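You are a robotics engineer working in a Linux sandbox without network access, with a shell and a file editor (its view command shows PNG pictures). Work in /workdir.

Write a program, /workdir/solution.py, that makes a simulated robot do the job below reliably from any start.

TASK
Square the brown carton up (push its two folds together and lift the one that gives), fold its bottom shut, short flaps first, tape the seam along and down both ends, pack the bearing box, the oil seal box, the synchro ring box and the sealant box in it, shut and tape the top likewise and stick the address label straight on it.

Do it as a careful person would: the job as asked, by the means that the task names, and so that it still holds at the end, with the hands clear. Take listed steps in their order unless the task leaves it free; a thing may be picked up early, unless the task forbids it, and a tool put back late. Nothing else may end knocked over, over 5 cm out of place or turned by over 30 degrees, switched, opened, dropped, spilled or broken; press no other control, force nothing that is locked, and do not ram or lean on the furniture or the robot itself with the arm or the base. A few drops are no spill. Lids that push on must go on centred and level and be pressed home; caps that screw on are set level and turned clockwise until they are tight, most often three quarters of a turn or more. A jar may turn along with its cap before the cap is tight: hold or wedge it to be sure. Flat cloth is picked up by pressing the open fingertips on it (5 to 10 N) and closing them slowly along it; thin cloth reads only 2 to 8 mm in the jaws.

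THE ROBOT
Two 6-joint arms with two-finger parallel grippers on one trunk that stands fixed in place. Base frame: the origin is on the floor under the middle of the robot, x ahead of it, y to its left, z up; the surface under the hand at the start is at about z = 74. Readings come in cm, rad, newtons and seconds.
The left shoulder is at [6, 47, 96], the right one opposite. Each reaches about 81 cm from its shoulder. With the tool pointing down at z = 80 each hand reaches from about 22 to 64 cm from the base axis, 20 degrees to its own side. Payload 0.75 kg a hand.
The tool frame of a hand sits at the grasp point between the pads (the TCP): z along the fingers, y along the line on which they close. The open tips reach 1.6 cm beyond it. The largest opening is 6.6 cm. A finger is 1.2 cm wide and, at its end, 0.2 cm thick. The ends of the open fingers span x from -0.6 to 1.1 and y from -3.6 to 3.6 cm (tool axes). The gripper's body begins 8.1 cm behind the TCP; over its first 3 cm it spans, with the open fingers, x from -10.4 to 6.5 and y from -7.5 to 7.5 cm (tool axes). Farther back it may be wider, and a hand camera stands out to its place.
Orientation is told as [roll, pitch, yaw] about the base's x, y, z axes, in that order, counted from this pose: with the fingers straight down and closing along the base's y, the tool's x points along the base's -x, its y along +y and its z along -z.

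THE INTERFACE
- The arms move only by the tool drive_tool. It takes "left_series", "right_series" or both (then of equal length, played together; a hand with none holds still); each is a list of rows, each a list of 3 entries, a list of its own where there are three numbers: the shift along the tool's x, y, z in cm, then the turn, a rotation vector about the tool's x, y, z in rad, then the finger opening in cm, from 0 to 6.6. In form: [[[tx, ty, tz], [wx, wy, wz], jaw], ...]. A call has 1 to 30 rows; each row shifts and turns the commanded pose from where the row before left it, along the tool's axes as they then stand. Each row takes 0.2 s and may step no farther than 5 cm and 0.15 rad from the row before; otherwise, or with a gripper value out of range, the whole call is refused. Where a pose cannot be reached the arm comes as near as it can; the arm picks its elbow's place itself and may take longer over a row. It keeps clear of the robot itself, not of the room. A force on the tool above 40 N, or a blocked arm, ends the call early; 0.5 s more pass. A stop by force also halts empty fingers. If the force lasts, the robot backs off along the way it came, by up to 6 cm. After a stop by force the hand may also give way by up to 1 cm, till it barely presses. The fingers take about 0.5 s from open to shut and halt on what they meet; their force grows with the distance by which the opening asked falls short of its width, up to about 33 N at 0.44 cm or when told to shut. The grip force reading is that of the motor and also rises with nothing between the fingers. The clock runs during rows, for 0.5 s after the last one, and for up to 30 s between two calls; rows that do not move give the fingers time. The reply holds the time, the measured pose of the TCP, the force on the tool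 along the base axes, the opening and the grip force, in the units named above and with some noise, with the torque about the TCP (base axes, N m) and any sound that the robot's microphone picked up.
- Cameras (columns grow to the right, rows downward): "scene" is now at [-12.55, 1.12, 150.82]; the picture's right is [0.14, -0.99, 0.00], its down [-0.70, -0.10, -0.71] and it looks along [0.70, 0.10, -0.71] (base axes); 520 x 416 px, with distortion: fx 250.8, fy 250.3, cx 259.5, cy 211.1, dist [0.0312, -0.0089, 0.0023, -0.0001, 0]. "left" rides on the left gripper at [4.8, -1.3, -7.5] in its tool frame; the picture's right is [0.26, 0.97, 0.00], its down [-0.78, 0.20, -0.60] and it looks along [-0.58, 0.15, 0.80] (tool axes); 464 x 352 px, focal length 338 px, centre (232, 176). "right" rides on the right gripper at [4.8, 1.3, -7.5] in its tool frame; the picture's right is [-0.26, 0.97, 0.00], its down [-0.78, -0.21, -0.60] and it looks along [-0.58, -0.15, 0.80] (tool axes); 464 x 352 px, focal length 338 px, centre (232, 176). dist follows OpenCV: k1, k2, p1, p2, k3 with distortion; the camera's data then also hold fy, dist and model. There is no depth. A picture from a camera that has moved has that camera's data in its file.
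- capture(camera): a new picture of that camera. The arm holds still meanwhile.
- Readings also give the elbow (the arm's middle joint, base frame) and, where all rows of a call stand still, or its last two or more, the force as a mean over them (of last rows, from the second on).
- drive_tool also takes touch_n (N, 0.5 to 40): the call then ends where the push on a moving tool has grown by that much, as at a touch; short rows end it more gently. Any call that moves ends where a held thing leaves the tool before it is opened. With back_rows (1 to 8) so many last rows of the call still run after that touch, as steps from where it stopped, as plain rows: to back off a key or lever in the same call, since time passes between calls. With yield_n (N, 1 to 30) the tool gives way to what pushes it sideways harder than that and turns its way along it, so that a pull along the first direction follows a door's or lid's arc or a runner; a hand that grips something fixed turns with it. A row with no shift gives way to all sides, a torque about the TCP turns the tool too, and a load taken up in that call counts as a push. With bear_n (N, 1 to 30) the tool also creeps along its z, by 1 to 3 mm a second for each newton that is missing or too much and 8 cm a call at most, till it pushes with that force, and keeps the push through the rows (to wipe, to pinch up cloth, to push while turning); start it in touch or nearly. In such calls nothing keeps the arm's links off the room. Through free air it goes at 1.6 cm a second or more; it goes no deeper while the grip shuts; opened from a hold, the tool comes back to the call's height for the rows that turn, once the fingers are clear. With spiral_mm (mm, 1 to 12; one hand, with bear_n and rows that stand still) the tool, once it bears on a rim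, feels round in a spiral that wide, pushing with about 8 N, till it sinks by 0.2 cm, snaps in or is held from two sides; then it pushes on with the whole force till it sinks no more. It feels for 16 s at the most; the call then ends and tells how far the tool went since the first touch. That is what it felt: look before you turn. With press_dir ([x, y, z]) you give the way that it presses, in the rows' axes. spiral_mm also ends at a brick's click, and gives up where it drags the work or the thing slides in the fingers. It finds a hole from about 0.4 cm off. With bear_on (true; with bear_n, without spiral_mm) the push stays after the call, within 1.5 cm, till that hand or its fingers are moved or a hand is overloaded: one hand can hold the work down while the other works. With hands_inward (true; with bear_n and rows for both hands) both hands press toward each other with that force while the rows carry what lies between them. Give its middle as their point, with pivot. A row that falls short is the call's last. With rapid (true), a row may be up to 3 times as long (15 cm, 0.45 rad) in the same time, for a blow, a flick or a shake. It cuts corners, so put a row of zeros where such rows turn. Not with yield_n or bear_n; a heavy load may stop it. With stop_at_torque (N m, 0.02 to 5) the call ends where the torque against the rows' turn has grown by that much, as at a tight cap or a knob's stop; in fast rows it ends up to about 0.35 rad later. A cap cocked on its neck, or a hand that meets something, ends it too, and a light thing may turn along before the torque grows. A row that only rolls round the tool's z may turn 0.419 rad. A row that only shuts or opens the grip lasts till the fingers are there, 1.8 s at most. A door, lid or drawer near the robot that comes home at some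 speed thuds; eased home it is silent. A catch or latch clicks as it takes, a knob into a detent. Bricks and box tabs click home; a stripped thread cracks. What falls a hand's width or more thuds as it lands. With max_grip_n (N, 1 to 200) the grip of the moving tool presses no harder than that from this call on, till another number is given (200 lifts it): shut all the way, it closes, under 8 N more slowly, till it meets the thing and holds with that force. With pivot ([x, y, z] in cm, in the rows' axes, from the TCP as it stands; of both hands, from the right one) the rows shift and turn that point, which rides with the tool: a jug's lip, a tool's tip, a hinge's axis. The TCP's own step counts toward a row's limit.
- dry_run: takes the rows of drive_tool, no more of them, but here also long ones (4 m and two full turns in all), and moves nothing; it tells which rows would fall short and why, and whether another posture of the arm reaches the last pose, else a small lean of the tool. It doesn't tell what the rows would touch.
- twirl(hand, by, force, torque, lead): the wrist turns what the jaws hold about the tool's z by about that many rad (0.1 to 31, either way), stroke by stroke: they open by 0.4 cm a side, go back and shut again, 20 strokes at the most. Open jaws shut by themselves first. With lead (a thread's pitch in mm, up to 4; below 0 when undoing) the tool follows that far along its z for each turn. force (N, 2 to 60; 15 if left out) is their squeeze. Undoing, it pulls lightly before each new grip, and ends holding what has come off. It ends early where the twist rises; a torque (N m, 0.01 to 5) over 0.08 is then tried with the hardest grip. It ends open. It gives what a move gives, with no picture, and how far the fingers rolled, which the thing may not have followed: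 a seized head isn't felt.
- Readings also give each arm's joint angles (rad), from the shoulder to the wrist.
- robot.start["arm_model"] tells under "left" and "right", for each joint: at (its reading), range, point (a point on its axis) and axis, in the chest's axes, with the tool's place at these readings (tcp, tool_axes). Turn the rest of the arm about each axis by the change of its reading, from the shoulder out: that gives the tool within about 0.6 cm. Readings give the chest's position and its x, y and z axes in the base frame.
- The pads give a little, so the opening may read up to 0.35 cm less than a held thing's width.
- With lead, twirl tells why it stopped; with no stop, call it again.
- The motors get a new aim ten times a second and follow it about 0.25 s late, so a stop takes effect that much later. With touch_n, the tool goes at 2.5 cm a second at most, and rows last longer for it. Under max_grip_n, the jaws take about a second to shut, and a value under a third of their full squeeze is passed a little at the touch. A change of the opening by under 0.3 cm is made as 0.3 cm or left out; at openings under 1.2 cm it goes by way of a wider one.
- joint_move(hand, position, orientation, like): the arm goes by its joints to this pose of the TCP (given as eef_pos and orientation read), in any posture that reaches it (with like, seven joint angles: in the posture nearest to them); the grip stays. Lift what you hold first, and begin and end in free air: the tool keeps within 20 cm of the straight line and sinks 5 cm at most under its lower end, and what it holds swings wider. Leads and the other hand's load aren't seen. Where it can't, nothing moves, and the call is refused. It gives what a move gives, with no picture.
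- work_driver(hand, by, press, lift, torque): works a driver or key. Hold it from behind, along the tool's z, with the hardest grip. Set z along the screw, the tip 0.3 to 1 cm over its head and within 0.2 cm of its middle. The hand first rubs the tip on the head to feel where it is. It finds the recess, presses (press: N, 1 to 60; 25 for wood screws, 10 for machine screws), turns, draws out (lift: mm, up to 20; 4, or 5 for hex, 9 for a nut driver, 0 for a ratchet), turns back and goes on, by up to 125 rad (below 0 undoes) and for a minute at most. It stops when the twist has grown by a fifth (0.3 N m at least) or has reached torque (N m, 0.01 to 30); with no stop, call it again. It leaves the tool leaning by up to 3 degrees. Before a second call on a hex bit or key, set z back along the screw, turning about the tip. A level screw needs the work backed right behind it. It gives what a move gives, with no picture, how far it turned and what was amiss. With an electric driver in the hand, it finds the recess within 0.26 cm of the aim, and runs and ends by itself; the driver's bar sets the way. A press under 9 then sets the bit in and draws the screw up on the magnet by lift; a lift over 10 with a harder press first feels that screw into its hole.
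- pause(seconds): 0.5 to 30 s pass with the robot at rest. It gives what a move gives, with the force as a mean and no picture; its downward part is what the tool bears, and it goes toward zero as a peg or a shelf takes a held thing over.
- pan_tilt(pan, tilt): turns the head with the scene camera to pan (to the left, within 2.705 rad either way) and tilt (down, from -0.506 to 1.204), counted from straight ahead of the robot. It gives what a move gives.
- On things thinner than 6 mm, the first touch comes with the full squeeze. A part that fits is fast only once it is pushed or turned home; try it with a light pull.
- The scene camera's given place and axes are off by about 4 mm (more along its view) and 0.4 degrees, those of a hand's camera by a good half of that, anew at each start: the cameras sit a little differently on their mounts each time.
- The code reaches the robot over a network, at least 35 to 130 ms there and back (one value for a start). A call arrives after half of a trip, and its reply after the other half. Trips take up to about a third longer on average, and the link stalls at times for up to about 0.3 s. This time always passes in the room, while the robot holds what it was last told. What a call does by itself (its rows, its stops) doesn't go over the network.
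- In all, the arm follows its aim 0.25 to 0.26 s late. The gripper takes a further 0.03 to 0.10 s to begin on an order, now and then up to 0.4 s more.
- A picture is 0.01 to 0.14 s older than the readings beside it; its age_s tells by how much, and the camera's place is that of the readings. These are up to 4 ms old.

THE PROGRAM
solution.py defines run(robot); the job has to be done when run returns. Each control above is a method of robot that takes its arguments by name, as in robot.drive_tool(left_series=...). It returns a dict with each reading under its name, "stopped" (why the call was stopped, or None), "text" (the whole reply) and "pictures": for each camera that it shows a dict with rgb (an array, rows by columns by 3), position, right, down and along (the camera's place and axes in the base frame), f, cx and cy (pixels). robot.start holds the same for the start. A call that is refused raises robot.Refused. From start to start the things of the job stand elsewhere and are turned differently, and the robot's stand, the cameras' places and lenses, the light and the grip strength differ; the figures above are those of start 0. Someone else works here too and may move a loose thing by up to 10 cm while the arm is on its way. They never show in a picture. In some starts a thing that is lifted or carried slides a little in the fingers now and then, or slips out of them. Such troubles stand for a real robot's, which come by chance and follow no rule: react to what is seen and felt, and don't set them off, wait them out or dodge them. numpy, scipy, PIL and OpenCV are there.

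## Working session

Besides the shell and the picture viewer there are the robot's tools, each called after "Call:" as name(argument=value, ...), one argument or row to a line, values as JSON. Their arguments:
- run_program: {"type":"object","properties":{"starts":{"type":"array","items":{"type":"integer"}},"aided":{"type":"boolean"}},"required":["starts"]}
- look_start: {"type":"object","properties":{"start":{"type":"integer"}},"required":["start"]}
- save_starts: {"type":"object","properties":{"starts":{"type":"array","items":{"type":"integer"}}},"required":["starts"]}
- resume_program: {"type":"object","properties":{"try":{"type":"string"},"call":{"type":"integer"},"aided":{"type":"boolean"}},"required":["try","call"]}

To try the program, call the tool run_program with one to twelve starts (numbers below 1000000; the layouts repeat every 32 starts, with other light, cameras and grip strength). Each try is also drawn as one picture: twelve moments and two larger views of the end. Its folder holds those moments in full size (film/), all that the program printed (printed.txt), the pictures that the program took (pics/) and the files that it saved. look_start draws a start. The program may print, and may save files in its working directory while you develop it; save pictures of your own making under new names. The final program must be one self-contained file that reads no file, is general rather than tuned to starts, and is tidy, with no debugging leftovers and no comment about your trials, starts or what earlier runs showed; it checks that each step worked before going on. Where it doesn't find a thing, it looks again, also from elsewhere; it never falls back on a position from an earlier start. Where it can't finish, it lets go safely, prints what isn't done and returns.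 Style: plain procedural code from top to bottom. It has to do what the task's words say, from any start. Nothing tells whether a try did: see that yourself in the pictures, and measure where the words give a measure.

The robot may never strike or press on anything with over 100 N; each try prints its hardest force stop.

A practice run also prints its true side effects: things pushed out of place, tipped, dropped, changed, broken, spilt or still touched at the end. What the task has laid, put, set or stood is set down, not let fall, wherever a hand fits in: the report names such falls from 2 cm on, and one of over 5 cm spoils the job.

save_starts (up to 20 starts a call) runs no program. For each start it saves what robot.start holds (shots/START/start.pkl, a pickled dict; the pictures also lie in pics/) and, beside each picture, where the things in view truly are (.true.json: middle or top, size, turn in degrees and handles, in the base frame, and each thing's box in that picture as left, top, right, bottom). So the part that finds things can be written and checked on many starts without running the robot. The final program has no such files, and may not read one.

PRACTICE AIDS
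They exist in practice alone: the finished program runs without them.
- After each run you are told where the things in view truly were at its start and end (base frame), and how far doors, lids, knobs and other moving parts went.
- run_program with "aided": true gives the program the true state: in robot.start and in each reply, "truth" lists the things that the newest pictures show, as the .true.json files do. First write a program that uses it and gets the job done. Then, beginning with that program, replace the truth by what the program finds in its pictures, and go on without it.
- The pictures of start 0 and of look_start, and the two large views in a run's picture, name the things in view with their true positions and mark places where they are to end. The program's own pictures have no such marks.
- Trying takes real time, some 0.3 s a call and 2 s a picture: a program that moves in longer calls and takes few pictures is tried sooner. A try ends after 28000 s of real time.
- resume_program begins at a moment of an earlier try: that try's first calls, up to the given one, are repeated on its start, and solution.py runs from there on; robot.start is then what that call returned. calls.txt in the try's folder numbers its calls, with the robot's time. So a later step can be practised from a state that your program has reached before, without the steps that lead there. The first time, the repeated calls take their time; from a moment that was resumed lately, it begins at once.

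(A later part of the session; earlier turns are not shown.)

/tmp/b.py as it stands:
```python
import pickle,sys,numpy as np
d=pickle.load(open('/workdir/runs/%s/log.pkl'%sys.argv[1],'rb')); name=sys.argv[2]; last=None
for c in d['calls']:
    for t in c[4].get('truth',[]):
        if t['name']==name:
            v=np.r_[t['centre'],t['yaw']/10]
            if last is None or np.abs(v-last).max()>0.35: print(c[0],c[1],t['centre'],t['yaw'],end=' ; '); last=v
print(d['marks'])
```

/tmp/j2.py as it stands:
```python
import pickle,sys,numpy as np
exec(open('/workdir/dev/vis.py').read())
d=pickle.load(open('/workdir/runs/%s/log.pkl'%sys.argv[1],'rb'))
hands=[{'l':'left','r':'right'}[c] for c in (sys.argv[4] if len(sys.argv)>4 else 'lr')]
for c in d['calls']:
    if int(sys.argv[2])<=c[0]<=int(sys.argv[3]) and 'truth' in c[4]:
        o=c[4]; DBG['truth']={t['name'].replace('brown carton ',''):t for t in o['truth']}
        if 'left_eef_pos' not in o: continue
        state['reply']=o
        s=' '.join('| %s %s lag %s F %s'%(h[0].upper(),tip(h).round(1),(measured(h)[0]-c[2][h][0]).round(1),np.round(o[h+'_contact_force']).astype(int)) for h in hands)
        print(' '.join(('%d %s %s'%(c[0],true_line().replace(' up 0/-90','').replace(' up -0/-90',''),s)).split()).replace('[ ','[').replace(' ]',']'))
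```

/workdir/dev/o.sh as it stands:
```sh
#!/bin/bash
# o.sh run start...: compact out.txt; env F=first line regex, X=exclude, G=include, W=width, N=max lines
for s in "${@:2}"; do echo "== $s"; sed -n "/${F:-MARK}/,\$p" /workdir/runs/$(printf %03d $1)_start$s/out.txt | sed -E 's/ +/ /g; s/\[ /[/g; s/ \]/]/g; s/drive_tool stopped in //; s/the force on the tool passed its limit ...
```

```bash
cd /workdir; cat src/c_open.py src/h_job.py
```

```text
# ---------------------------------------------------------------- the work place

NEIGHBOURS = ('board', 'feeder', 'gun', 'handle')
WORK_Y, WORK_YAW = -11.0, 0.06
BOARD_SHIFT = 3.9


def free_place(packing=False):
    """Where the carton stands clear of its neighbours, with room for the tape gun behind it: as near as may be to
    where both hands reach it well or, for packing, farther to the right."""
    wanted = 1.5 * free_place()[1] - 4.5 if packing else WORK_Y
    places = np.array([(np.interp(y, (-16, WORK_Y), (39, 41.2)), y, TABLE)
                       for y in wanted + vec(*sorted(np.arange(-20, 20, 0.5), key=abs))])
    rim = np.array([(x, y, 0) for x in np.arange(-12, 13, 2) for y in (-8, 0, 8)] + [(17.5, y, 0) for y in (-2, 2.5)])
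    room = plan_distance(places[:, None] + rim, *NEIGHBOURS).min(1)
    return places[np.minimum(room, 2.0).argmax()]


def slide_board(shift):
    """Slide the board with the left fingertips, set on it between the boxes."""
    middle = level(state['obstacles']['board'][0]) + (TABLE + BOARD[2]) * UP
    spots = middle + np.array([(x, y, 0) for x in np.arange(-4, 4.1, 0.5) for y in np.arange(-3, 8.1, 0.5)])
    spot = spots[(np.minimum(plan_distance(spots, *BOXES), 3.0) - 0.3 * np.abs(spots - middle) @ (1, 0.1, 0)).argmax()]
    p, R = tip_at(spot, tilted(unit(level(spot - SHOULDER['left'])), 0.1))
    travel('left', (p + 8 * UP, R, 0.0))
    p = p + feel_table('left', (p, R), (5.0, 3.0, 1.5)) * UP
    press_down('left', 2.2)
    start = level(measured('left')[0]) + p[2] * UP
    steer('left', [(start + share * shift, R) for share in (0.4, 0.7, 0.9, 1, 1)], 4, [UP])
    #D rep('board slid from %s' % start, 'left')
    restart('left', measured('left'))
    move(left=shifted('left', 9 * UP))
    park('left')
    see_board()


def make_way():
    """Where the board takes up the work place, slide it aside a little, by less than would put it out of place."""
    middle, axes, _ = state['obstacles']['board']
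    if middle[1] - np.abs(axes[1, :2]) @ BOARD[:2] / 2 < WORK_Y + 6:
        for _ in range(3):
            shift = middle + vec(0, BOARD_SHIFT, 0) - state['obstacles']['board'][0]
            if shift[1] > 1.2 or np.linalg.norm(state['obstacles']['board'][0] - middle) > BOARD_SHIFT + 0.5:
                slide_board(shift)
        #D print('work place', free_place())


# ---------------------------------------------------------------- squaring the carton up
# The tube lies on a long wall. A is the fold at its left end, u points from A along that wall, and the
# short walls stand at the wall angle; the other fold, C, is the upper right corner.

HOOK = 5.0


def tube_pose(aside=0.0):
    """A point of fold A, so far aside from its middle; also u and the wall angle."""
    carton = state['carton']
    u, angle = heading(carton['yaw']), np.radians(carton['walls'])
    return carton['place'] - (LENGTH + WIDTH * np.cos(angle)) / 2 * u + aside * np.cross(UP, u), u, angle


def tube_corner(A, u, angle):
    return A + (LENGTH + WIDTH * np.cos(angle)) * u + (CARD + WIDTH * np.sin(angle)) * UP


def expect_tube(shift, degrees):
    A, u, _ = tube_pose()
    expect_carton(place=level(A + tube_corner(A, u, np.radians(degrees))) / 2 + shift * u + TABLE * UP, walls=degrees)


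def backstop(point, u, tilt=0.33):
    """The left hand, shut, with the front edge of its tips over a point; it leans aside where its reach needs that."""
    poses = [tip_at(point - 0.6 * u, turn(u, lean) @ tilted(u, tilt + lean / 5), 0.0) for lean in np.arange(0, 0.5, 0.05)]
    return next((pose for pose in poses if slack('left', *pose[:2]) > 0.05), poses[-1])


def hook(point, u, tilt=0.3, finger=1):
    """The right hand, open along the tube, with its outer (1) or inner (-1) fingertip at a point."""
    R = frame(-UP * np.cos(tilt) - u * np.sin(tilt), -u)
    return tip_at(point + finger * HOOK / 2 * R[:, 1], R, HOOK)


def best_room():
    """The shift of the flat carton, and the line to push along, that leave both hands most room at the folds.
    The right arm pushes hard enough only close to its shoulder."""
    A, u, _ = tube_pose()
    v, span = np.cross(UP, u), LENGTH + WIDTH
    shifts = np.array([(x, y, 0) for x in np.arange(-14, 12.1, 0.5) for y in np.arange(-14, 14.1, 0.5)])
    rim = shifts[:, None] + [A + a * span * u + b * 12.6 * v for a in np.linspace(0, 1, 9) for b in np.linspace(-1, 1, 7)]
    from_shoulder = lambda hand, points: np.linalg.norm(level(points - SHOULDER[hand]), axis=1)
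    ways = []
    for aside in (0.0, -3.5, 3.5):
        fold = A + shifts + aside * v
        room = np.min([plan_distance(rim, *NEIGHBOURS).min(1) + 0.5, rim[..., 0].min(1) - 18.5, 70 - rim[..., 0].max(1),
                       rim[..., 0].mean(1) - 35, 59.5 - from_shoulder('left', fold - 7 * u - 4 * v),
                       0.4 * (47 - from_shoulder('right', fold + span * u)),
                       plan_distance(fold - 2 * u, *NEIGHBOURS), plan_distance(fold + (span + 5) * u, 'gun', 'handle')], 0)
        merit = np.minimum(room, 2.0) - 0.03 * np.linalg.norm(shifts, axis=1) - 0.5 * shifts.any(1) - 0.03 * abs(aside)
        ways.append((merit.max(), aside, merit.argmax()))
    #D print('room', [(round(w[0], 1), w[1], shifts[w[2]][:2]) for w in ways])
    return shifts[max(ways)[2]], max(ways)[1]


def make_room():
    """Slide the flat carton, with the right fingertips on it, to where it is best opened; returns the line to push along."""
    for _ in range(3):
        shift, aside = best_room()
        if np.linalg.norm(shift) < 1.1:
            break
        A, u, _ = tube_pose()
        p, R = tip_at(A + 18.5 * u + 1.2 * UP, frame(-UP, -u))
        p, R = max(((p, turn(UP, angle) @ R) for angle in (0, np.pi / 2, -np.pi / 2)), key=lambda pose: slack('right', *pose))
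        travel('right', (p + 6 * UP, R, HOOK))
        p = p + feel_table('right', (p, R)) * UP
        move(4, right=(p + shift * (1 + 1.2 / np.linalg.norm(shift)) - 0.8 * UP, R))
        #D brief('dragged by %s' % shift, 'right'); rep('', 'right')
        restart('right', measured('right'))
        move(right=shifted('right', 8 * UP))
        expect_carton(place=state['carton']['place'] + shift)
        see_carton(HANDS)
    return aside


def hook_tip():
    return tip('right') - HOOK / 2 * measured('right')[1][:, 1]


def squeeze(C, u, height):
    """Push the folds together, with the edge of each fingertip as high as its crease, and lift the right fold.
    The left arm, which gives way round its shoulder, leans against the push. Tells whether the walls have parted,
    which brings the folds closer."""
    up = height + 0.3
    for _ in range(6):
        move(5, right=[hook(C + out * u + up * UP, u) for out in (2.2, -0.9)])
        miss = (hook_tip() - C)[2] - height
        #D print('   touch', ((hook_tip() - C) @ u).round(2), ((hook_tip() - C)[2]).round(2))
        if abs(miss) < 0.09:
            break
        up -= 0.85 * miss
    spans, backing, resting = [], tip('left'), state['goal']['left']
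    around = np.cross(UP, backing - SHOULDER['left']) / 62
    for lift, push, brace in ((0.0, 3.5, 2.5), (1.0, 5.0, 4.2), (2.5, 5.0, 4.2), (4.5, 5.0, 4.2), (7.8, 4.5, 3.5)):
        poses = dict(left=(resting[0] + min(brace * abs(around @ u), 3.8) * np.sign(around @ u) * around, resting[1]),
                     right=hook(C + ((hook_tip() - C) @ u - push) * u + (up + lift) * UP, u))
        if move(3, **poses):
            move(3, **poses)
        spans.append(np.linalg.norm(hook_tip() - tip('left')))
        #D brief('  lift %.1f span %.2f left %.1f/%.1f' % (lift, spans[-1], (tip('left') - backing) @ u, (tip('left') - backing) @ np.cross(UP, u)))
        if spans[0] < LENGTH + WIDTH - 2 or spans[0] - spans[-1] > 1 + 0.3 * lift or (backing - tip('left')) @ u > 3:
            return False
    return spans[-2] - spans[-1] > 0.35


def pry(A, aside, height, tilt):
    """Bear down with the left hand behind fold A, and squeeze the flat carton with the right at a height."""
    _, u, _ = tube_pose()
    C = level(tube_corner(*tube_pose(aside))) + TABLE * UP
    C = C + feel_table('right', hook(C + 1.5 * u, u)) * UP
    move(6, left=backstop(A - 0.35 * UP, u, tilt))
    press_down('left', 1.3)
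    if squeeze(C, u, height):
        return True
    for hand in HANDS:
        restart(hand, measured(hand))
    move(6, left=[shifted('left', 1.5 * UP - 0.5 * u), shifted('left', 8 * UP - 2 * u)],
         right=[shifted('right', 0.8 * UP + 1.5 * u), shifted('right', 8 * UP + 2 * u)])
    return False


def raise_tube(A, u, degrees):
    """Swing the walls on past upright, the left hand backing fold A and shoving the tube clear of the board."""
    shove = max(s for s in np.arange(0, 13.0) if s == 0 or slack('left', *backstop(A + (s + 2.4) * u, u, 0.5)[:2]) > 0.03)
    #D print('shove', shove)
    for least, push, share in ((42, 3, 0), (55, 1.5, 0), (58, 1, 0.5), (64, 0.5, 1), (77, 0.5, 1), (90, 0.5, 1), (102, 0.5, 1)):
        angle, fold = np.radians(max(least, degrees)), A + shove * share * u
        high = least > 50
        on_wall = fold + 2.5 * high * (np.cos(angle) * u + np.sin(angle) * UP) + 0.6 * u
        poses = dict(left=backstop(on_wall, u, np.interp(least, (42, 55, 77), (0.33, 0.55, 0.85))),
                     right=hook(tube_corner(level(fold) + TABLE * UP, u, angle) - push * u - 0.6 * UP, u))
        if move(6, **poses):
            move(4, **poses)
        correct('right', [u], 0.5)
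        correct('left', [] if high else [UP], 0.5)
        #D brief('raise %.0f' % least, *HANDS)
    expect_tube((tip('left') - tube_pose()[0]) @ u + 1.2, 105)
    see_carton(walls=(2, 135))
    need(state['carton']['walls'] > 90, 'the carton does not rise')


def crease_tube(aside):
    """Press the tube over to its stop, so that it springs back square."""
    A, u, angle = tube_pose(aside)
    on_top = lambda a, depth, tilt=-0.12: hook(tube_corner(A, u, a) - (HOOK + 0.3) * u + (CARD - depth) * UP, u, tilt, -1)
    move(4, right=on_top(angle + 0.1, 0.8, 0.15))
    #D brief('pressed', *HANDS)
    withdraw('left', *(up * UP - back * u for up, back in ((3.5, 4), (15, 16), (24, 24))))
    move(6, right=[on_top(a, 0.8) for a in np.linspace(angle + 0.1, np.radians(130), 4)[1:]])
    for degrees in (133, 136, 139, 142):
        height = tip('right')[2]
        stopped = move(6, right=on_top(np.radians(degrees), 0.8))
        #D brief('over %d' % degrees, 'right')
        if stopped or height - tip('right')[2] < 0.2 and degrees > 133:
            break
    move(6, right=[on_top(a, d) for a, d in zip(np.radians([130, 120, 110, 100, 92]), (0.6, 0.5, 0.3, 0, -0.5))])
    move(8, right=shifted('right', 7 * UP))
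    #D brief('free')
    expect_tube(3.0, 86)


def square_up():
    for height, tilt in ((0.83, 0.3), (0.74, 0.36), (0.92, 0.27), (0.8, 0.42), (0.66, 0.3)):
        see_carton(HANDS, walls=(2, 110))
        flat = state['carton']['walls'] < 12
        aside = make_room() if flat else 0.0
        A, u, angle = tube_pose(aside)
        C = tube_corner(A, u, angle)
        travel('left', backstop(A - 0.9 * u + 6 * UP, u, tilt))
        travel('right', hook(C + 1.5 * u + 5 * UP, u))
        confirm_carton()
        A = A - 0.6 * u + feel_table('left', backstop(A - 0.9 * u, u, tilt)) * UP
        if not flat:
            steer('right', [hook(C + 1.5 * u - depth * UP, u) for depth in (0.0, 0.8)])
        if not flat or pry(A, aside, height, tilt):
            break
        for hand in HANDS:
            park(hand)
    else:
        raise Again('the folds do not part')
    raise_tube(A + (tip('left') - A) @ u * u + 0.6 * u, u, np.degrees(angle))
    crease_tube(aside)
    see_carton(HANDS, walls=(2, 110))
    need(state['carton']['walls'] > 70, 'the carton springs back')


# ---------------------------------------------------------------- the job

def let_go(hand):
    """Set down what a hand holds, and lift the hand."""
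    restart(hand, measured(hand))
    if state['jaw'][hand] == 0 and gap(hand) > 0.2:
        for _ in range(30):
            height = measured(hand)[0][2]
            if move(6, **{hand: shifted(hand, -1.2 * UP)}) or measured(hand)[0][2] - state['goal'][hand][0][2] > 1.0 \
                    and height - measured(hand)[0][2] < 0.3:
                break
        set_jaw(hand, OPEN)
        restart(hand, measured(hand))
    p, R = measured(hand)
    lift = max((z for z in range(2, 12, 2) if slack(hand, p + z * UP, R, joints(hand)[4] < 0) > 0 and p[2] + z < 112), default=0)
    move(8, **{hand: (p + lift * UP, R)})


def persist(step, *arguments, hands=HANDS):
    """Do a step, beginning it anew with free hands where it hasn't worked."""
    for tries_left in (3, 2, 1, 0):
        try:
            return step(*arguments)
        except Again as trouble:
            if not tries_left:
                raise
            print('Once more, as', trouble)
            for hand in hands:
                let_go(hand)
            for hand in hands:
                park(hand)


def turn_over():
    persist(tip_on_end)
    persist(set_upright)


def run(robot):
    steps = [('finding the things', survey),
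             ('making way for the carton', make_way),
             ('squaring the carton up', square_up),
             ('standing it bottom up', stand_up),
             ('shutting and taping its bottom', shut_and_tape),
             ('turning it over', turn_over),
             ('opening its top', ready_for_packing),
             *(('packing the ' + name, pack, name) for name in BOXES),
             ('shutting and taping its top', shut_and_tape),
             ('putting the label on', put_label_on),
             ('pressing the label down', press_label)]
    begin(robot)
    for done, (what, *step) in enumerate(steps):
        #D if done < FIRST: continue
        #D if done > LAST: return print('ENDED EARLY as asked')
        try:
            #D mark('%d %s' % (done, what))
            persist(*step)
        except (Failed, robot.Refused) as trouble:
            for hand in HANDS:
                let_go(hand)
            print('Stopped, as %s. Not done: %s.' % (trouble, ', '.join(step[0] for step in steps[done:])))
            return
    print('The job is done.')
```

```bash
cd /workdir; dev/o.sh 93 5 18 | head -90; python3 /tmp/b.py 093_start55 "order board"; ls runs/093_start55 runs/093_start55/film
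```

```text
== 5
MARK 0 finding the things call 0 t 0 cpu 1
#5 SAW [38.1 -19.6] yaw -105 0.44 | c [37.9 -19.7 74.7] yaw -105 th 2 
board [43.8 21.2 74] -28.0 None
gun [51.11 -51.14 76.9] label [64.19 7.84 81.5] work place [41.2 -11 74]
MARK 1 making way for the carton call 8 t 5 cpu 4
MARK 2 squaring the carton up call 8 t 5 cpu 4
#9 SAW [38.1 -19.7] yaw -105 0.44 walls 2 | c [37.9 -19.7 74.7] yaw -105 th 2 
room [(2.0, 0.0, array([0., 0])), (1.9, -3.5, array([0., 0])), (1.9, 3.5, array([0., 0]))]
#14 SAW [38 -19.7] yaw -105 0.41 | c [37.9 -19.6 74.6] yaw -105 th 2 
#25 STOP row 1 (right hand):  46 N 
 touch 0.12 1.0
 touch 0.19 0.91
#31 lift 0.0 span 37.63 left -0.9/0.8 c [39 -19 74.7] yaw -106 th 2 
#32 lift 1.0 span 37.49 left -2.2/1.6 c [39.8 -17.9 74.8] yaw -108 th 3 
#33 lift 2.5 span 37.35 left -2.8/2.0 c [40.1 -17.3 75.1] yaw -109 th 5 
#34 lift 4.5 span 37.16 left -3.1/2.2 c [40.3 -17 76.1] yaw -109 th 13 
#38 SAW [41.2 -15.3] yaw -104 0.40 walls 2 | c [40 -14.8 75.8] yaw -104 th 11 
room [(1.5, 0.0, array([-0.5, -1.5])), (1.4, -3.5, array([0., -1])), (1.9, 3.5, array([0., 0]))]
#41 SAW [41.2 -15.3] yaw -104 0.40 | c [40 -14.8 75.8] yaw -104 th 11 
#54 STOP row 3 (left hand):  40 N 
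 touch -0.82 1.11
 touch -0.79 0.68
#59 lift 0.0 span 37.23 left -1.1/1.1 c [41.8 -13.1 74.9] yaw -104 th 4 
#60 lift 1.0 span 37.09 left -2.2/1.5 c [42.8 -12.4 75.2] yaw -103 th 5 
#61 lift 2.5 span 37.04 left -2.2/1.6 c [42.8 -12.3 75.4] yaw -103 up 2/-0 th 4 
#62 lift 4.5 span 36.76 left -2.2/1.6 c [42.9 -12.2 76.5] yaw -103 up 1/0 th 14 
#63 lift 7.8 span 35.70 left -2.3/1.6 c [43 -11.2 78.5] yaw -103 th 33 lT2
shove 12.0
#64 raise 42 c [42.8 -10.1 79.1] yaw -102 th 39 lT2 l [51.5 5.8 74.3] r [44.3 -24.9 83.9]
#65 raise 55 c [42 -8.7 80.3] yaw -103 th 52 lT2 l [50.9 5.8 74.4] r [43.2 -22.5 86.2]
#66 raise 58 c [40.3 -14.3 81.7] yaw -103 up -4/0 th 65 lT2 l [48.9 -0.9 75.8] r [41.7 -27.2 87.8]
#67 raise 64 c [39 -19.8 82.3] yaw -103 up -5/0 th 73 l [47.6 -7.1 76.2] r [40.7 -31.9 88.6]
#68 raise 77 c [38.7 -18.9 83.4] yaw -101 up -8/0 th 96 lT4 l [46.3 -8.6 77.2] r [41.3 -28.5 90]
#69 raise 90 c [38.6 -17.4 82.8] yaw -99 up -5/-1 th 105 l [45.5 -8 76.2] r [41.9 -25.5 89.6]
#70 raise 102 c [39 -16 81.4] yaw -98 up 2/-0 th 115 l [44.9 -7.6 75.7] r [42.6 -22.5 88.6]
#71 SAW [39.2 -15.9] yaw -97 0.42 walls 116 | c [39 -16 81.4] yaw -98 up 2/0 th 115 
#72 pressed c [38.7 -15.5 80.7] yaw -101 up -4/-0 th 134 l [45.5 -7.2 75.9] r [42.3 -20.4 86.3]
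#75 over 133 c [39 -14 79.6] yaw -100 th 135 r [42.5 -17.9 85.7]
#76 over 136 c [39.3 -13.5 79.6] yaw -100 th 135 r [42.9 -17.4 85.7]
#78 free c [37.4 -20.6 81.9] yaw -101 th 89 
#79 SAW [37.2 -20.5] yaw -101 0.46 walls 88 | c [37.4 -20.6 81.9] yaw -101 th 89 
ENDED EARLY as asked
== 18
MARK 0 finding the things call 0 t 0 cpu 1
#5 SAW [39.5 -26.9] yaw -93 0.43 | c [39.3 -26.9 74.7] yaw -94 th 2 
board [41.22 12.34 74] -22.0 None
gun [49.48 -56.44 76.9] label [63.33 5.38 81.5] work place [40.1 -13.5 74]
MARK 1 making way for the carton call 8 t 5 cpu 4
MARK 2 squaring the carton up call 8 t 5 cpu 4
#9 SAW [39.5 -27] yaw -94 0.44 walls 2 | c [39.3 -26.9 74.7] yaw -94 th 2 
room [(1.9, 0.0, array([0., 0])), (1.9, -3.5, array([0., 0])), (1.3, 3.5, array([-2 , 1.5]))]
#14 SAW [39.4 -27] yaw -94 0.39 | c [39.3 -26.9 74.6] yaw -94 th 2 
#25 STOP row 1 (right hand):  40 N 
 touch 0.77 0.74
#30 lift 0.0 span 38.28 left -0.2/0.1 c [39.6 -27.3 74.7] yaw -93 th 2 
#31 lift 1.0 span 38.18 left -0.7/0.5 c [39.9 -26.9 75] yaw -94 th 4 
#32 STOP row 3 (right hand): the arm was blocked (hand on something outside); the commanded pose is now the 
#33 lift 2.5 span 31.46 left 1.2/-1.2 c [39.8 -28 74.6] yaw -89 th 2 
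#37 SAW [40.2 -28] yaw -89 0.44 walls 2 | c [39.8 -27.9 74.7] yaw -89 th 2 
room [(1.5, 0.0, array([-1., 0])), (1.9, -3.5, array([0., 0])), (1.0, 3.5, array([-3., 4]))]
#40 SAW [40 -28] yaw -89 0.38 | c [39.8 -27.9 74.6] yaw -89 th 2 
 touch 1.22 0.3
 touch 1.22 0.65
 touch 1.31 0.81
#57 lift 0.0 span 38.24 left -0.3/0.2 c [41.6 -28.7 74.7] yaw -89 th 2 
#58 STOP row 4 (right hand): the arm was blocked (hand on something outside); the commanded pose is now the 
#59 lift 1.0 span 32.20 left 0.7/-1.2 c [41.8 -29 74.6] yaw -86 th 2 
#63 SAW [42 -29] yaw -87 0.43 walls 2 | c [41.7 -28.9 74.7] yaw -86 th 2 
room [(1.4, 0.0, array([-4 , 0.5])), (1.4, -3.5, array([0., 0])), (0.9, 3.5, array([-5 , 5.5]))]
#66 SAW [42 -29] yaw -86 0.39 | c [41.7 -28.9 74.6] yaw -86 th 2 
#80 STOP row 2 (left hand):  40 N 
 touch 0.39 0.65
 touch 0.4 1.03
 touch 0.45 1.05
 touch 0.45 0.98
#87 lift 0.0 span 38.40 left -0.0/0.0 c [42 -29.2 74.7] yaw -86 th 2 
#88 lift 1.0 span 38.26 left -0.1/0.0 c [42.2 -29.2 75.1] yaw -86 th 5 
#89 lift 2.5 span 38.12 left -0.1/0.0 c [42.2 -29 75.9] yaw -86 th 11 
#90 lift 4.5 span 37.79 left -0.1/0.0 c [42 -28.8 76.8] yaw -86 th 19 
#91 lift 7.8 span 36.89 left -0.1/0.0 c [41.9 -28.1 78.5] yaw -87 th 33 
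shove 4.0
#92 raise 42 c [42 -27.7 79.1] yaw -86 th 38 l [37.8 -9.8 74] r [40.1 -42.2 84.4]
#93 STOP row 3 (left hand):  40 N 
#94 raise 55 c [42.4 -26.7 80.2] yaw -89 up -1/0 th 51 l [39 -9.8 74.2] r [39.7 -39.9 86.7]
#95 raise 58 c [43.2 -28.1 81.6] yaw -93 up -6/0 th 59 l [40.8 -11.3 76.4] r [39.2 -40.9 87]
#96 raise 64 c [43.3 -29.7 82.1] yaw -93 up -7/0 th 66 l [40.9 -13.7 76.3] r [39.3 -41.7 88.1]
#97 raise 77 c [42.5 -28 81.9] yaw -88 up -2/0 th 77 l [38.8 -14.4 74.6] r [39.7 -38.5 89.7]
#98 raise 90 c [40.4 -25.7 82.6] yaw -80 up -4/0 th 100 l [35.4 -15.5 75.4] r [39 -33.9 90.3]
#99 raise 102 c [40.6 -25.4 83.7] yaw -80 up -10/-0 th 110 l [35.9 -15.1 77.6] r [39.1 -32.7 90]
9 joint_move [41.8, 3.4, 74.4] 114.0 ; 24 drive_tool [42.1, 4.9, 74.4] 114.0 ; 38 drive_tool [41.9, 5.3, 74.4] 114.0 ; 41 drive_tool [42.0, 6.5, 74.4] 114.0 ; 87 drive_tool [42.9, 8.4, 74.4] 115.0 ; 88 drive_tool [43.7, 9.8, 74.4] 116.0 ; 136 drive_tool [44.5, 11.3, 74.4] 117.0 ; 137 drive_tool [45.2, 12.7, 74.4] 119.0 ; 138 drive_tool [45.2, 13.1, 74.4] 118.0 ; 228 drive_tool [44.9, 14.4, 74.4] 119.0 ; 229 drive_tool [44.1, 14.8, 74.4] 119.0 ; {'0 finding the things': 0, '1 making way for the carton': 8, '2 squaring the carton up': 43}
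runs/093_start55:
calls.txt
film
film.png
log.pkl
out.txt
pics
printed.txt
solution.py

runs/093_start55/film:
00_0s.png
01_8s.png
02_39s.png
03_53s.png
04_76s.png
05_106s.png
06_133s.png
07_178s.png
08_236s.png
09_265s.png
10_301s.png
11_323s.png
```

View /workdir/runs/093_start55/film.png

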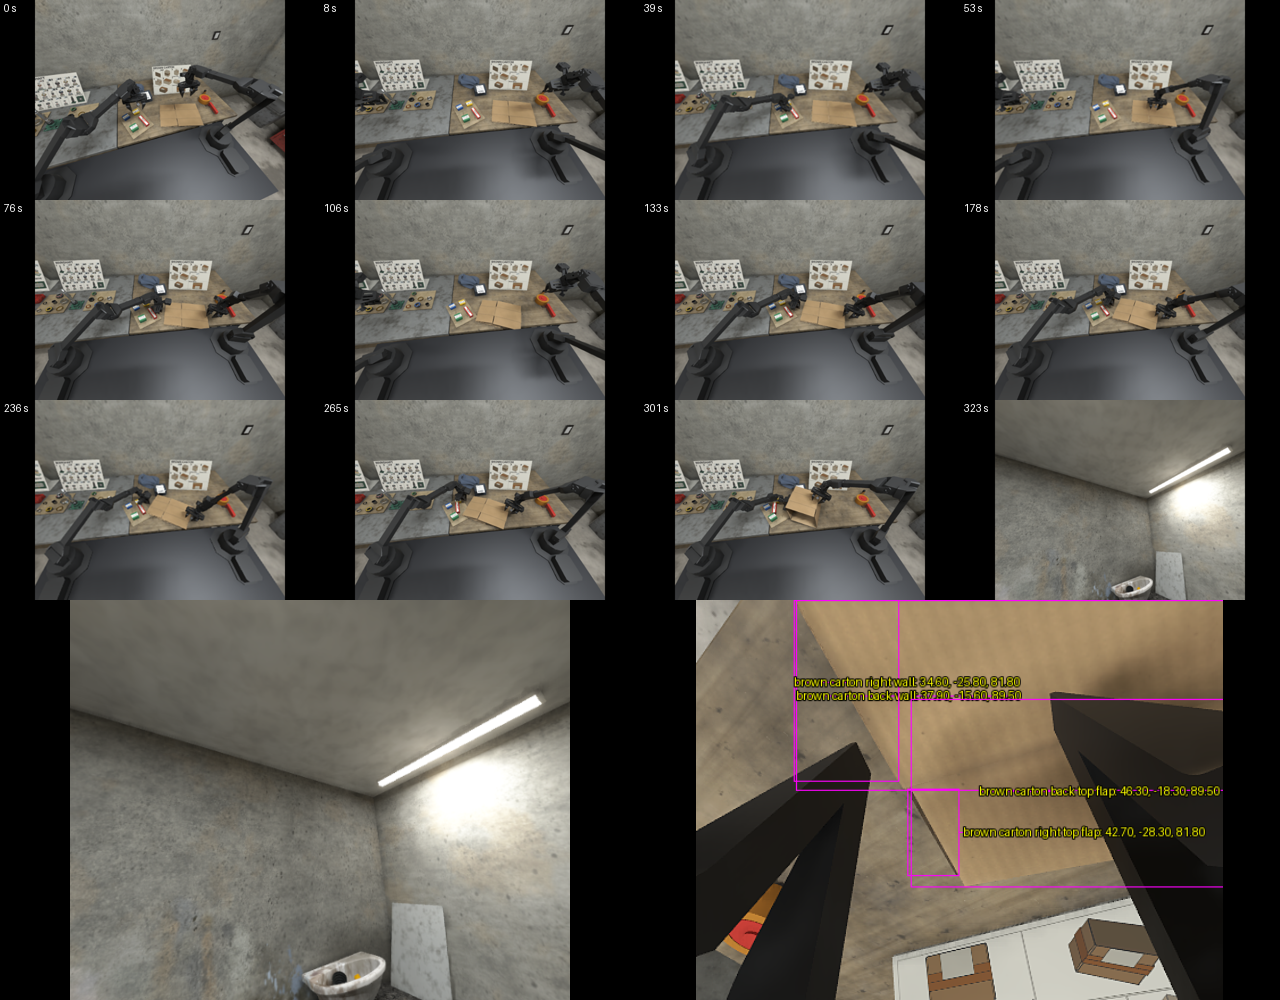

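```bash
cd /workdir; python3 /tmp/j2.py 093_start55 68 90 l; python3 /tmp/j2.py 093_start55 68 90 r
```

```text
69 c [36.5 -29.5 74.6] yaw -103 up 0/0 th 2 | L [37.8 -8.8 76.5] lag [-0.2 0.3 -0.5] F [3 -3 2]
70 c [36.5 -29.5 74.6] yaw -103 up 0/0 th 2 | L [37.9 -8.9 75.1] lag [-0.2 0.5 -0.8] F [3 -4 2]
71 c [36.5 -29.5 74.6] yaw -103 up 0/0 th 2 | L [37.9 -9.1 74.9] lag [-0.3 0.5 -0.7] F [-4 6 2]
72 c [36.5 -29.5 74.6] yaw -103 up 0/0 th 2 | L [37.9 -9.1 74.1] lag [-0.3 0.5 -0.9] F [-10 14 5]
73 c [36.5 -29.5 74.6] yaw -103 up 0/0 th 2 | L [37.9 -9.1 74.1] lag [-0.3 0.4 -0.4] F [-5 10 9]
74 c [36.5 -29.5 74.6] yaw -103 up 0/0 th 2 | L [38. -9.2 74.2] lag [-0.2 0.4 -0.4] F [-3 7 9]
75 c [36.5 -29.5 74.6] yaw -103 up 0/0 th 2 | L [38. -9.2 74.2] lag [-0.2 0.4 -0.4] F [-4 6 10]
76 c [36.5 -29.5 74.6] yaw -103 up 0/0 th 2 | L [38. -9.2 74.2] lag [-0.2 0.4 -0.4] F [-3 7 10]
77 c [36.5 -29.5 74.6] yaw -103 up 0/0 th 2 | L [38. -9.2 74.2] lag [-0.2 0.4 -0.4] F [-3 7 10]
78 c [36.5 -29.5 74.6] yaw -103 up 0/0 th 2 | L [38. -9.2 74.2] lag [-0.2 0.3 -0.4] F [-4 5 7]
79 c [36.5 -29.5 74.6] yaw -103 up 0/0 th 2 | L [38. -9.3 74.2] lag [-0.2 0.3 -0.4] F [7 -11 2]
80 c [36.5 -29.5 74.6] yaw -103 up 0/0 th 2 | L [38.2 -9.6 74.4] lag [-0. -0. -0.2] F [-11 16 3]
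81 c [36.5 -29.5 74.6] yaw -103 up 0/0 th 2 | L [38.5 -9.8 74.2] lag [0.3 0.1 -0.4] F [6 -6 6]
82 c [36.5 -29.5 74.6] yaw -103 up 0/0 th 2 | L [38.7 -10.2 74.2] lag [0.5 -0.3 1.3] F [-11 19 19]
83 c [36.7 -28.8 74.6] yaw -104 up 0/0 th 2 | L [38.7 -10.2 74.2] lag [0.6 -0.3 1.3] F [-10 18 18]
84 c [36.7 -28.8 74.6] yaw -104 up 0/0 th 2 | L [38.7 -10.2 74.2] lag [0.6 -0.3 1.3] F [-9 17 18]
85 c [36.7 -28.8 74.6] yaw -104 up 0/0 th 2 | L [38.7 -10.2 74.2] lag [0.6 -0.3 1.3] F [-8 15 18]
86 c [37.8 -27.8 74.7] yaw -105 up -0/-0 th 2 | L [40.2 -9.5 74.2] lag [3.7 1.4 1.3] F [6 4 14]
87 c [38.8 -26.5 74.7] yaw -108 up -0/-0 th 2 | L [42.1 -8.3 74.2] lag [6.7 3.2 1.3] F [6 14 17]
88 c [39.4 -25.4 75.3] yaw -110 up -0/-0 th 7 | L [43.4 -7.4 74.2] lag [8. 4.1 1.3] F [7 17 18]
89 c [36.4 -25.1 81.4] yaw -103 up -10/-1 th 52 | L [37.4 -8.5 78.1] lag [-6.4 -3. -4.1] F [7 -6 -6]
90 c [37. -23.6 76.2] yaw -111 up -2/0 th 13 | L [30.9 49.9 106.4] lag [-13.5 54.8 24.1] F [6 0 3]
69 c [36.5 -29.5 74.6] yaw -103 up 0/0 th 2 | R [28.6 -45.5 80.3] lag [-0.3 0.1 -0.3] F [6 -1 -4]
70 c [36.5 -29.5 74.6] yaw -103 up 0/0 th 2 | R [28.6 -45.5 80.3] lag [-0.3 0.1 -0.3] F [6 -1 -3]
71 c [36.5 -29.5 74.6] yaw -103 up 0/0 th 2 | R [28.6 -45.5 80.3] lag [-0.3 0.1 -0.3] F [6 -2 -3]
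72 c [36.5 -29.5 74.6] yaw -103 up 0/0 th 2 | R [28.6 -45.5 80.3] lag [-0.3 0.1 -0.3] F [6 0 -4]
73 c [36.5 -29.5 74.6] yaw -103 up 0/0 th 2 | R [28.6 -45.5 80.3] lag [-0.3 0.1 -0.3] F [5 0 -2]
74 c [36.5 -29.5 74.6] yaw -103 up 0/0 th 2 | R [28.9 -45.6 77.8] lag [0.1 0. 0.1] F [2 -2 4]
75 c [36.5 -29.5 74.6] yaw -103 up 0/0 th 2 | R [28.9 -45.6 76.2] lag [0. 0.1 0.] F [2 0 4]
76 c [36.5 -29.5 74.6] yaw -103 up 0/0 th 2 | R [28.9 -45.5 75.5] lag [0.1 0.2 -0.] F [2 -1 3]
77 c [36.5 -29.5 74.6] yaw -103 up 0/0 th 2 | R [28.9 -45.5 75.1] lag [0. 0.2 0.] F [2 0 3]
78 c [36.5 -29.5 74.6] yaw -103 up 0/0 th 2 | R [28.9 -45.6 74.7] lag [0. 0.1 0.2] F [-3 0 19]
79 c [36.5 -29.5 74.6] yaw -103 up 0/0 th 2 | R [29. -45.6 74.7] lag [0.1 0.1 0.7] F [-4 1 8]
80 c [36.5 -29.5 74.6] yaw -103 up 0/0 th 2 | R [28.9 -45.6 74.8] lag [-0. 0. 0.] F [-4 0 8]
81 c [36.5 -29.5 74.6] yaw -103 up 0/0 th 2 | R [29. -45.6 74.8] lag [0. 0. 0.] F [-1 0 4]
82 c [36.5 -29.5 74.6] yaw -103 up 0/0 th 2 | R [29. -45.6 74.8] lag [0. 0. 0.] F [-1 1 2]
83 c [36.7 -28.8 74.6] yaw -104 up 0/0 th 2 | R [28.8 -43.3 75.7] lag [-0.6 0. -0.2] F [0 -1 -3]
84 c [36.7 -28.8 74.6] yaw -104 up 0/0 th 2 | R [29. -43.4 75.7] lag [-0.4 -0.1 -0.1] F [-2 -2 0]
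85 c [36.7 -28.8 74.6] yaw -104 up 0/0 th 2 | R [29.3 -43.4 75.6] lag [-0.2 -0.1 -0.1] F [-3 0 4]
86 c [37.8 -27.8 74.7] yaw -105 up -0/-0 th 2 | R [30. -41.9 75.4] lag [-0.3 -1.9 -0.2] F [-12 -22 12]
87 c [38.8 -26.5 74.7] yaw -108 up -0/-0 th 2 | R [30.3 -40.1 75.6] lag [-0.7 -3. -1.1] F [-13 -29 -5]
88 c [39.4 -25.4 75.3] yaw -110 up -0/-0 th 7 | R [30.4 -38.7 76.7] lag [-1.1 -3.3 -1.4] F [-12 -31 -7]
89 c [36.4 -25.1 81.4] yaw -103 up -10/-1 th 52 | R [30. -38. 85.3] lag [0.1 2.6 0.5] F [-2 -3 -7]
90 c [37. -23.6 76.2] yaw -111 up -2/0 th 13 | R [30. -37.7 85.4] lag [0.1 2.9 0.7] F [0 0 -5]
```

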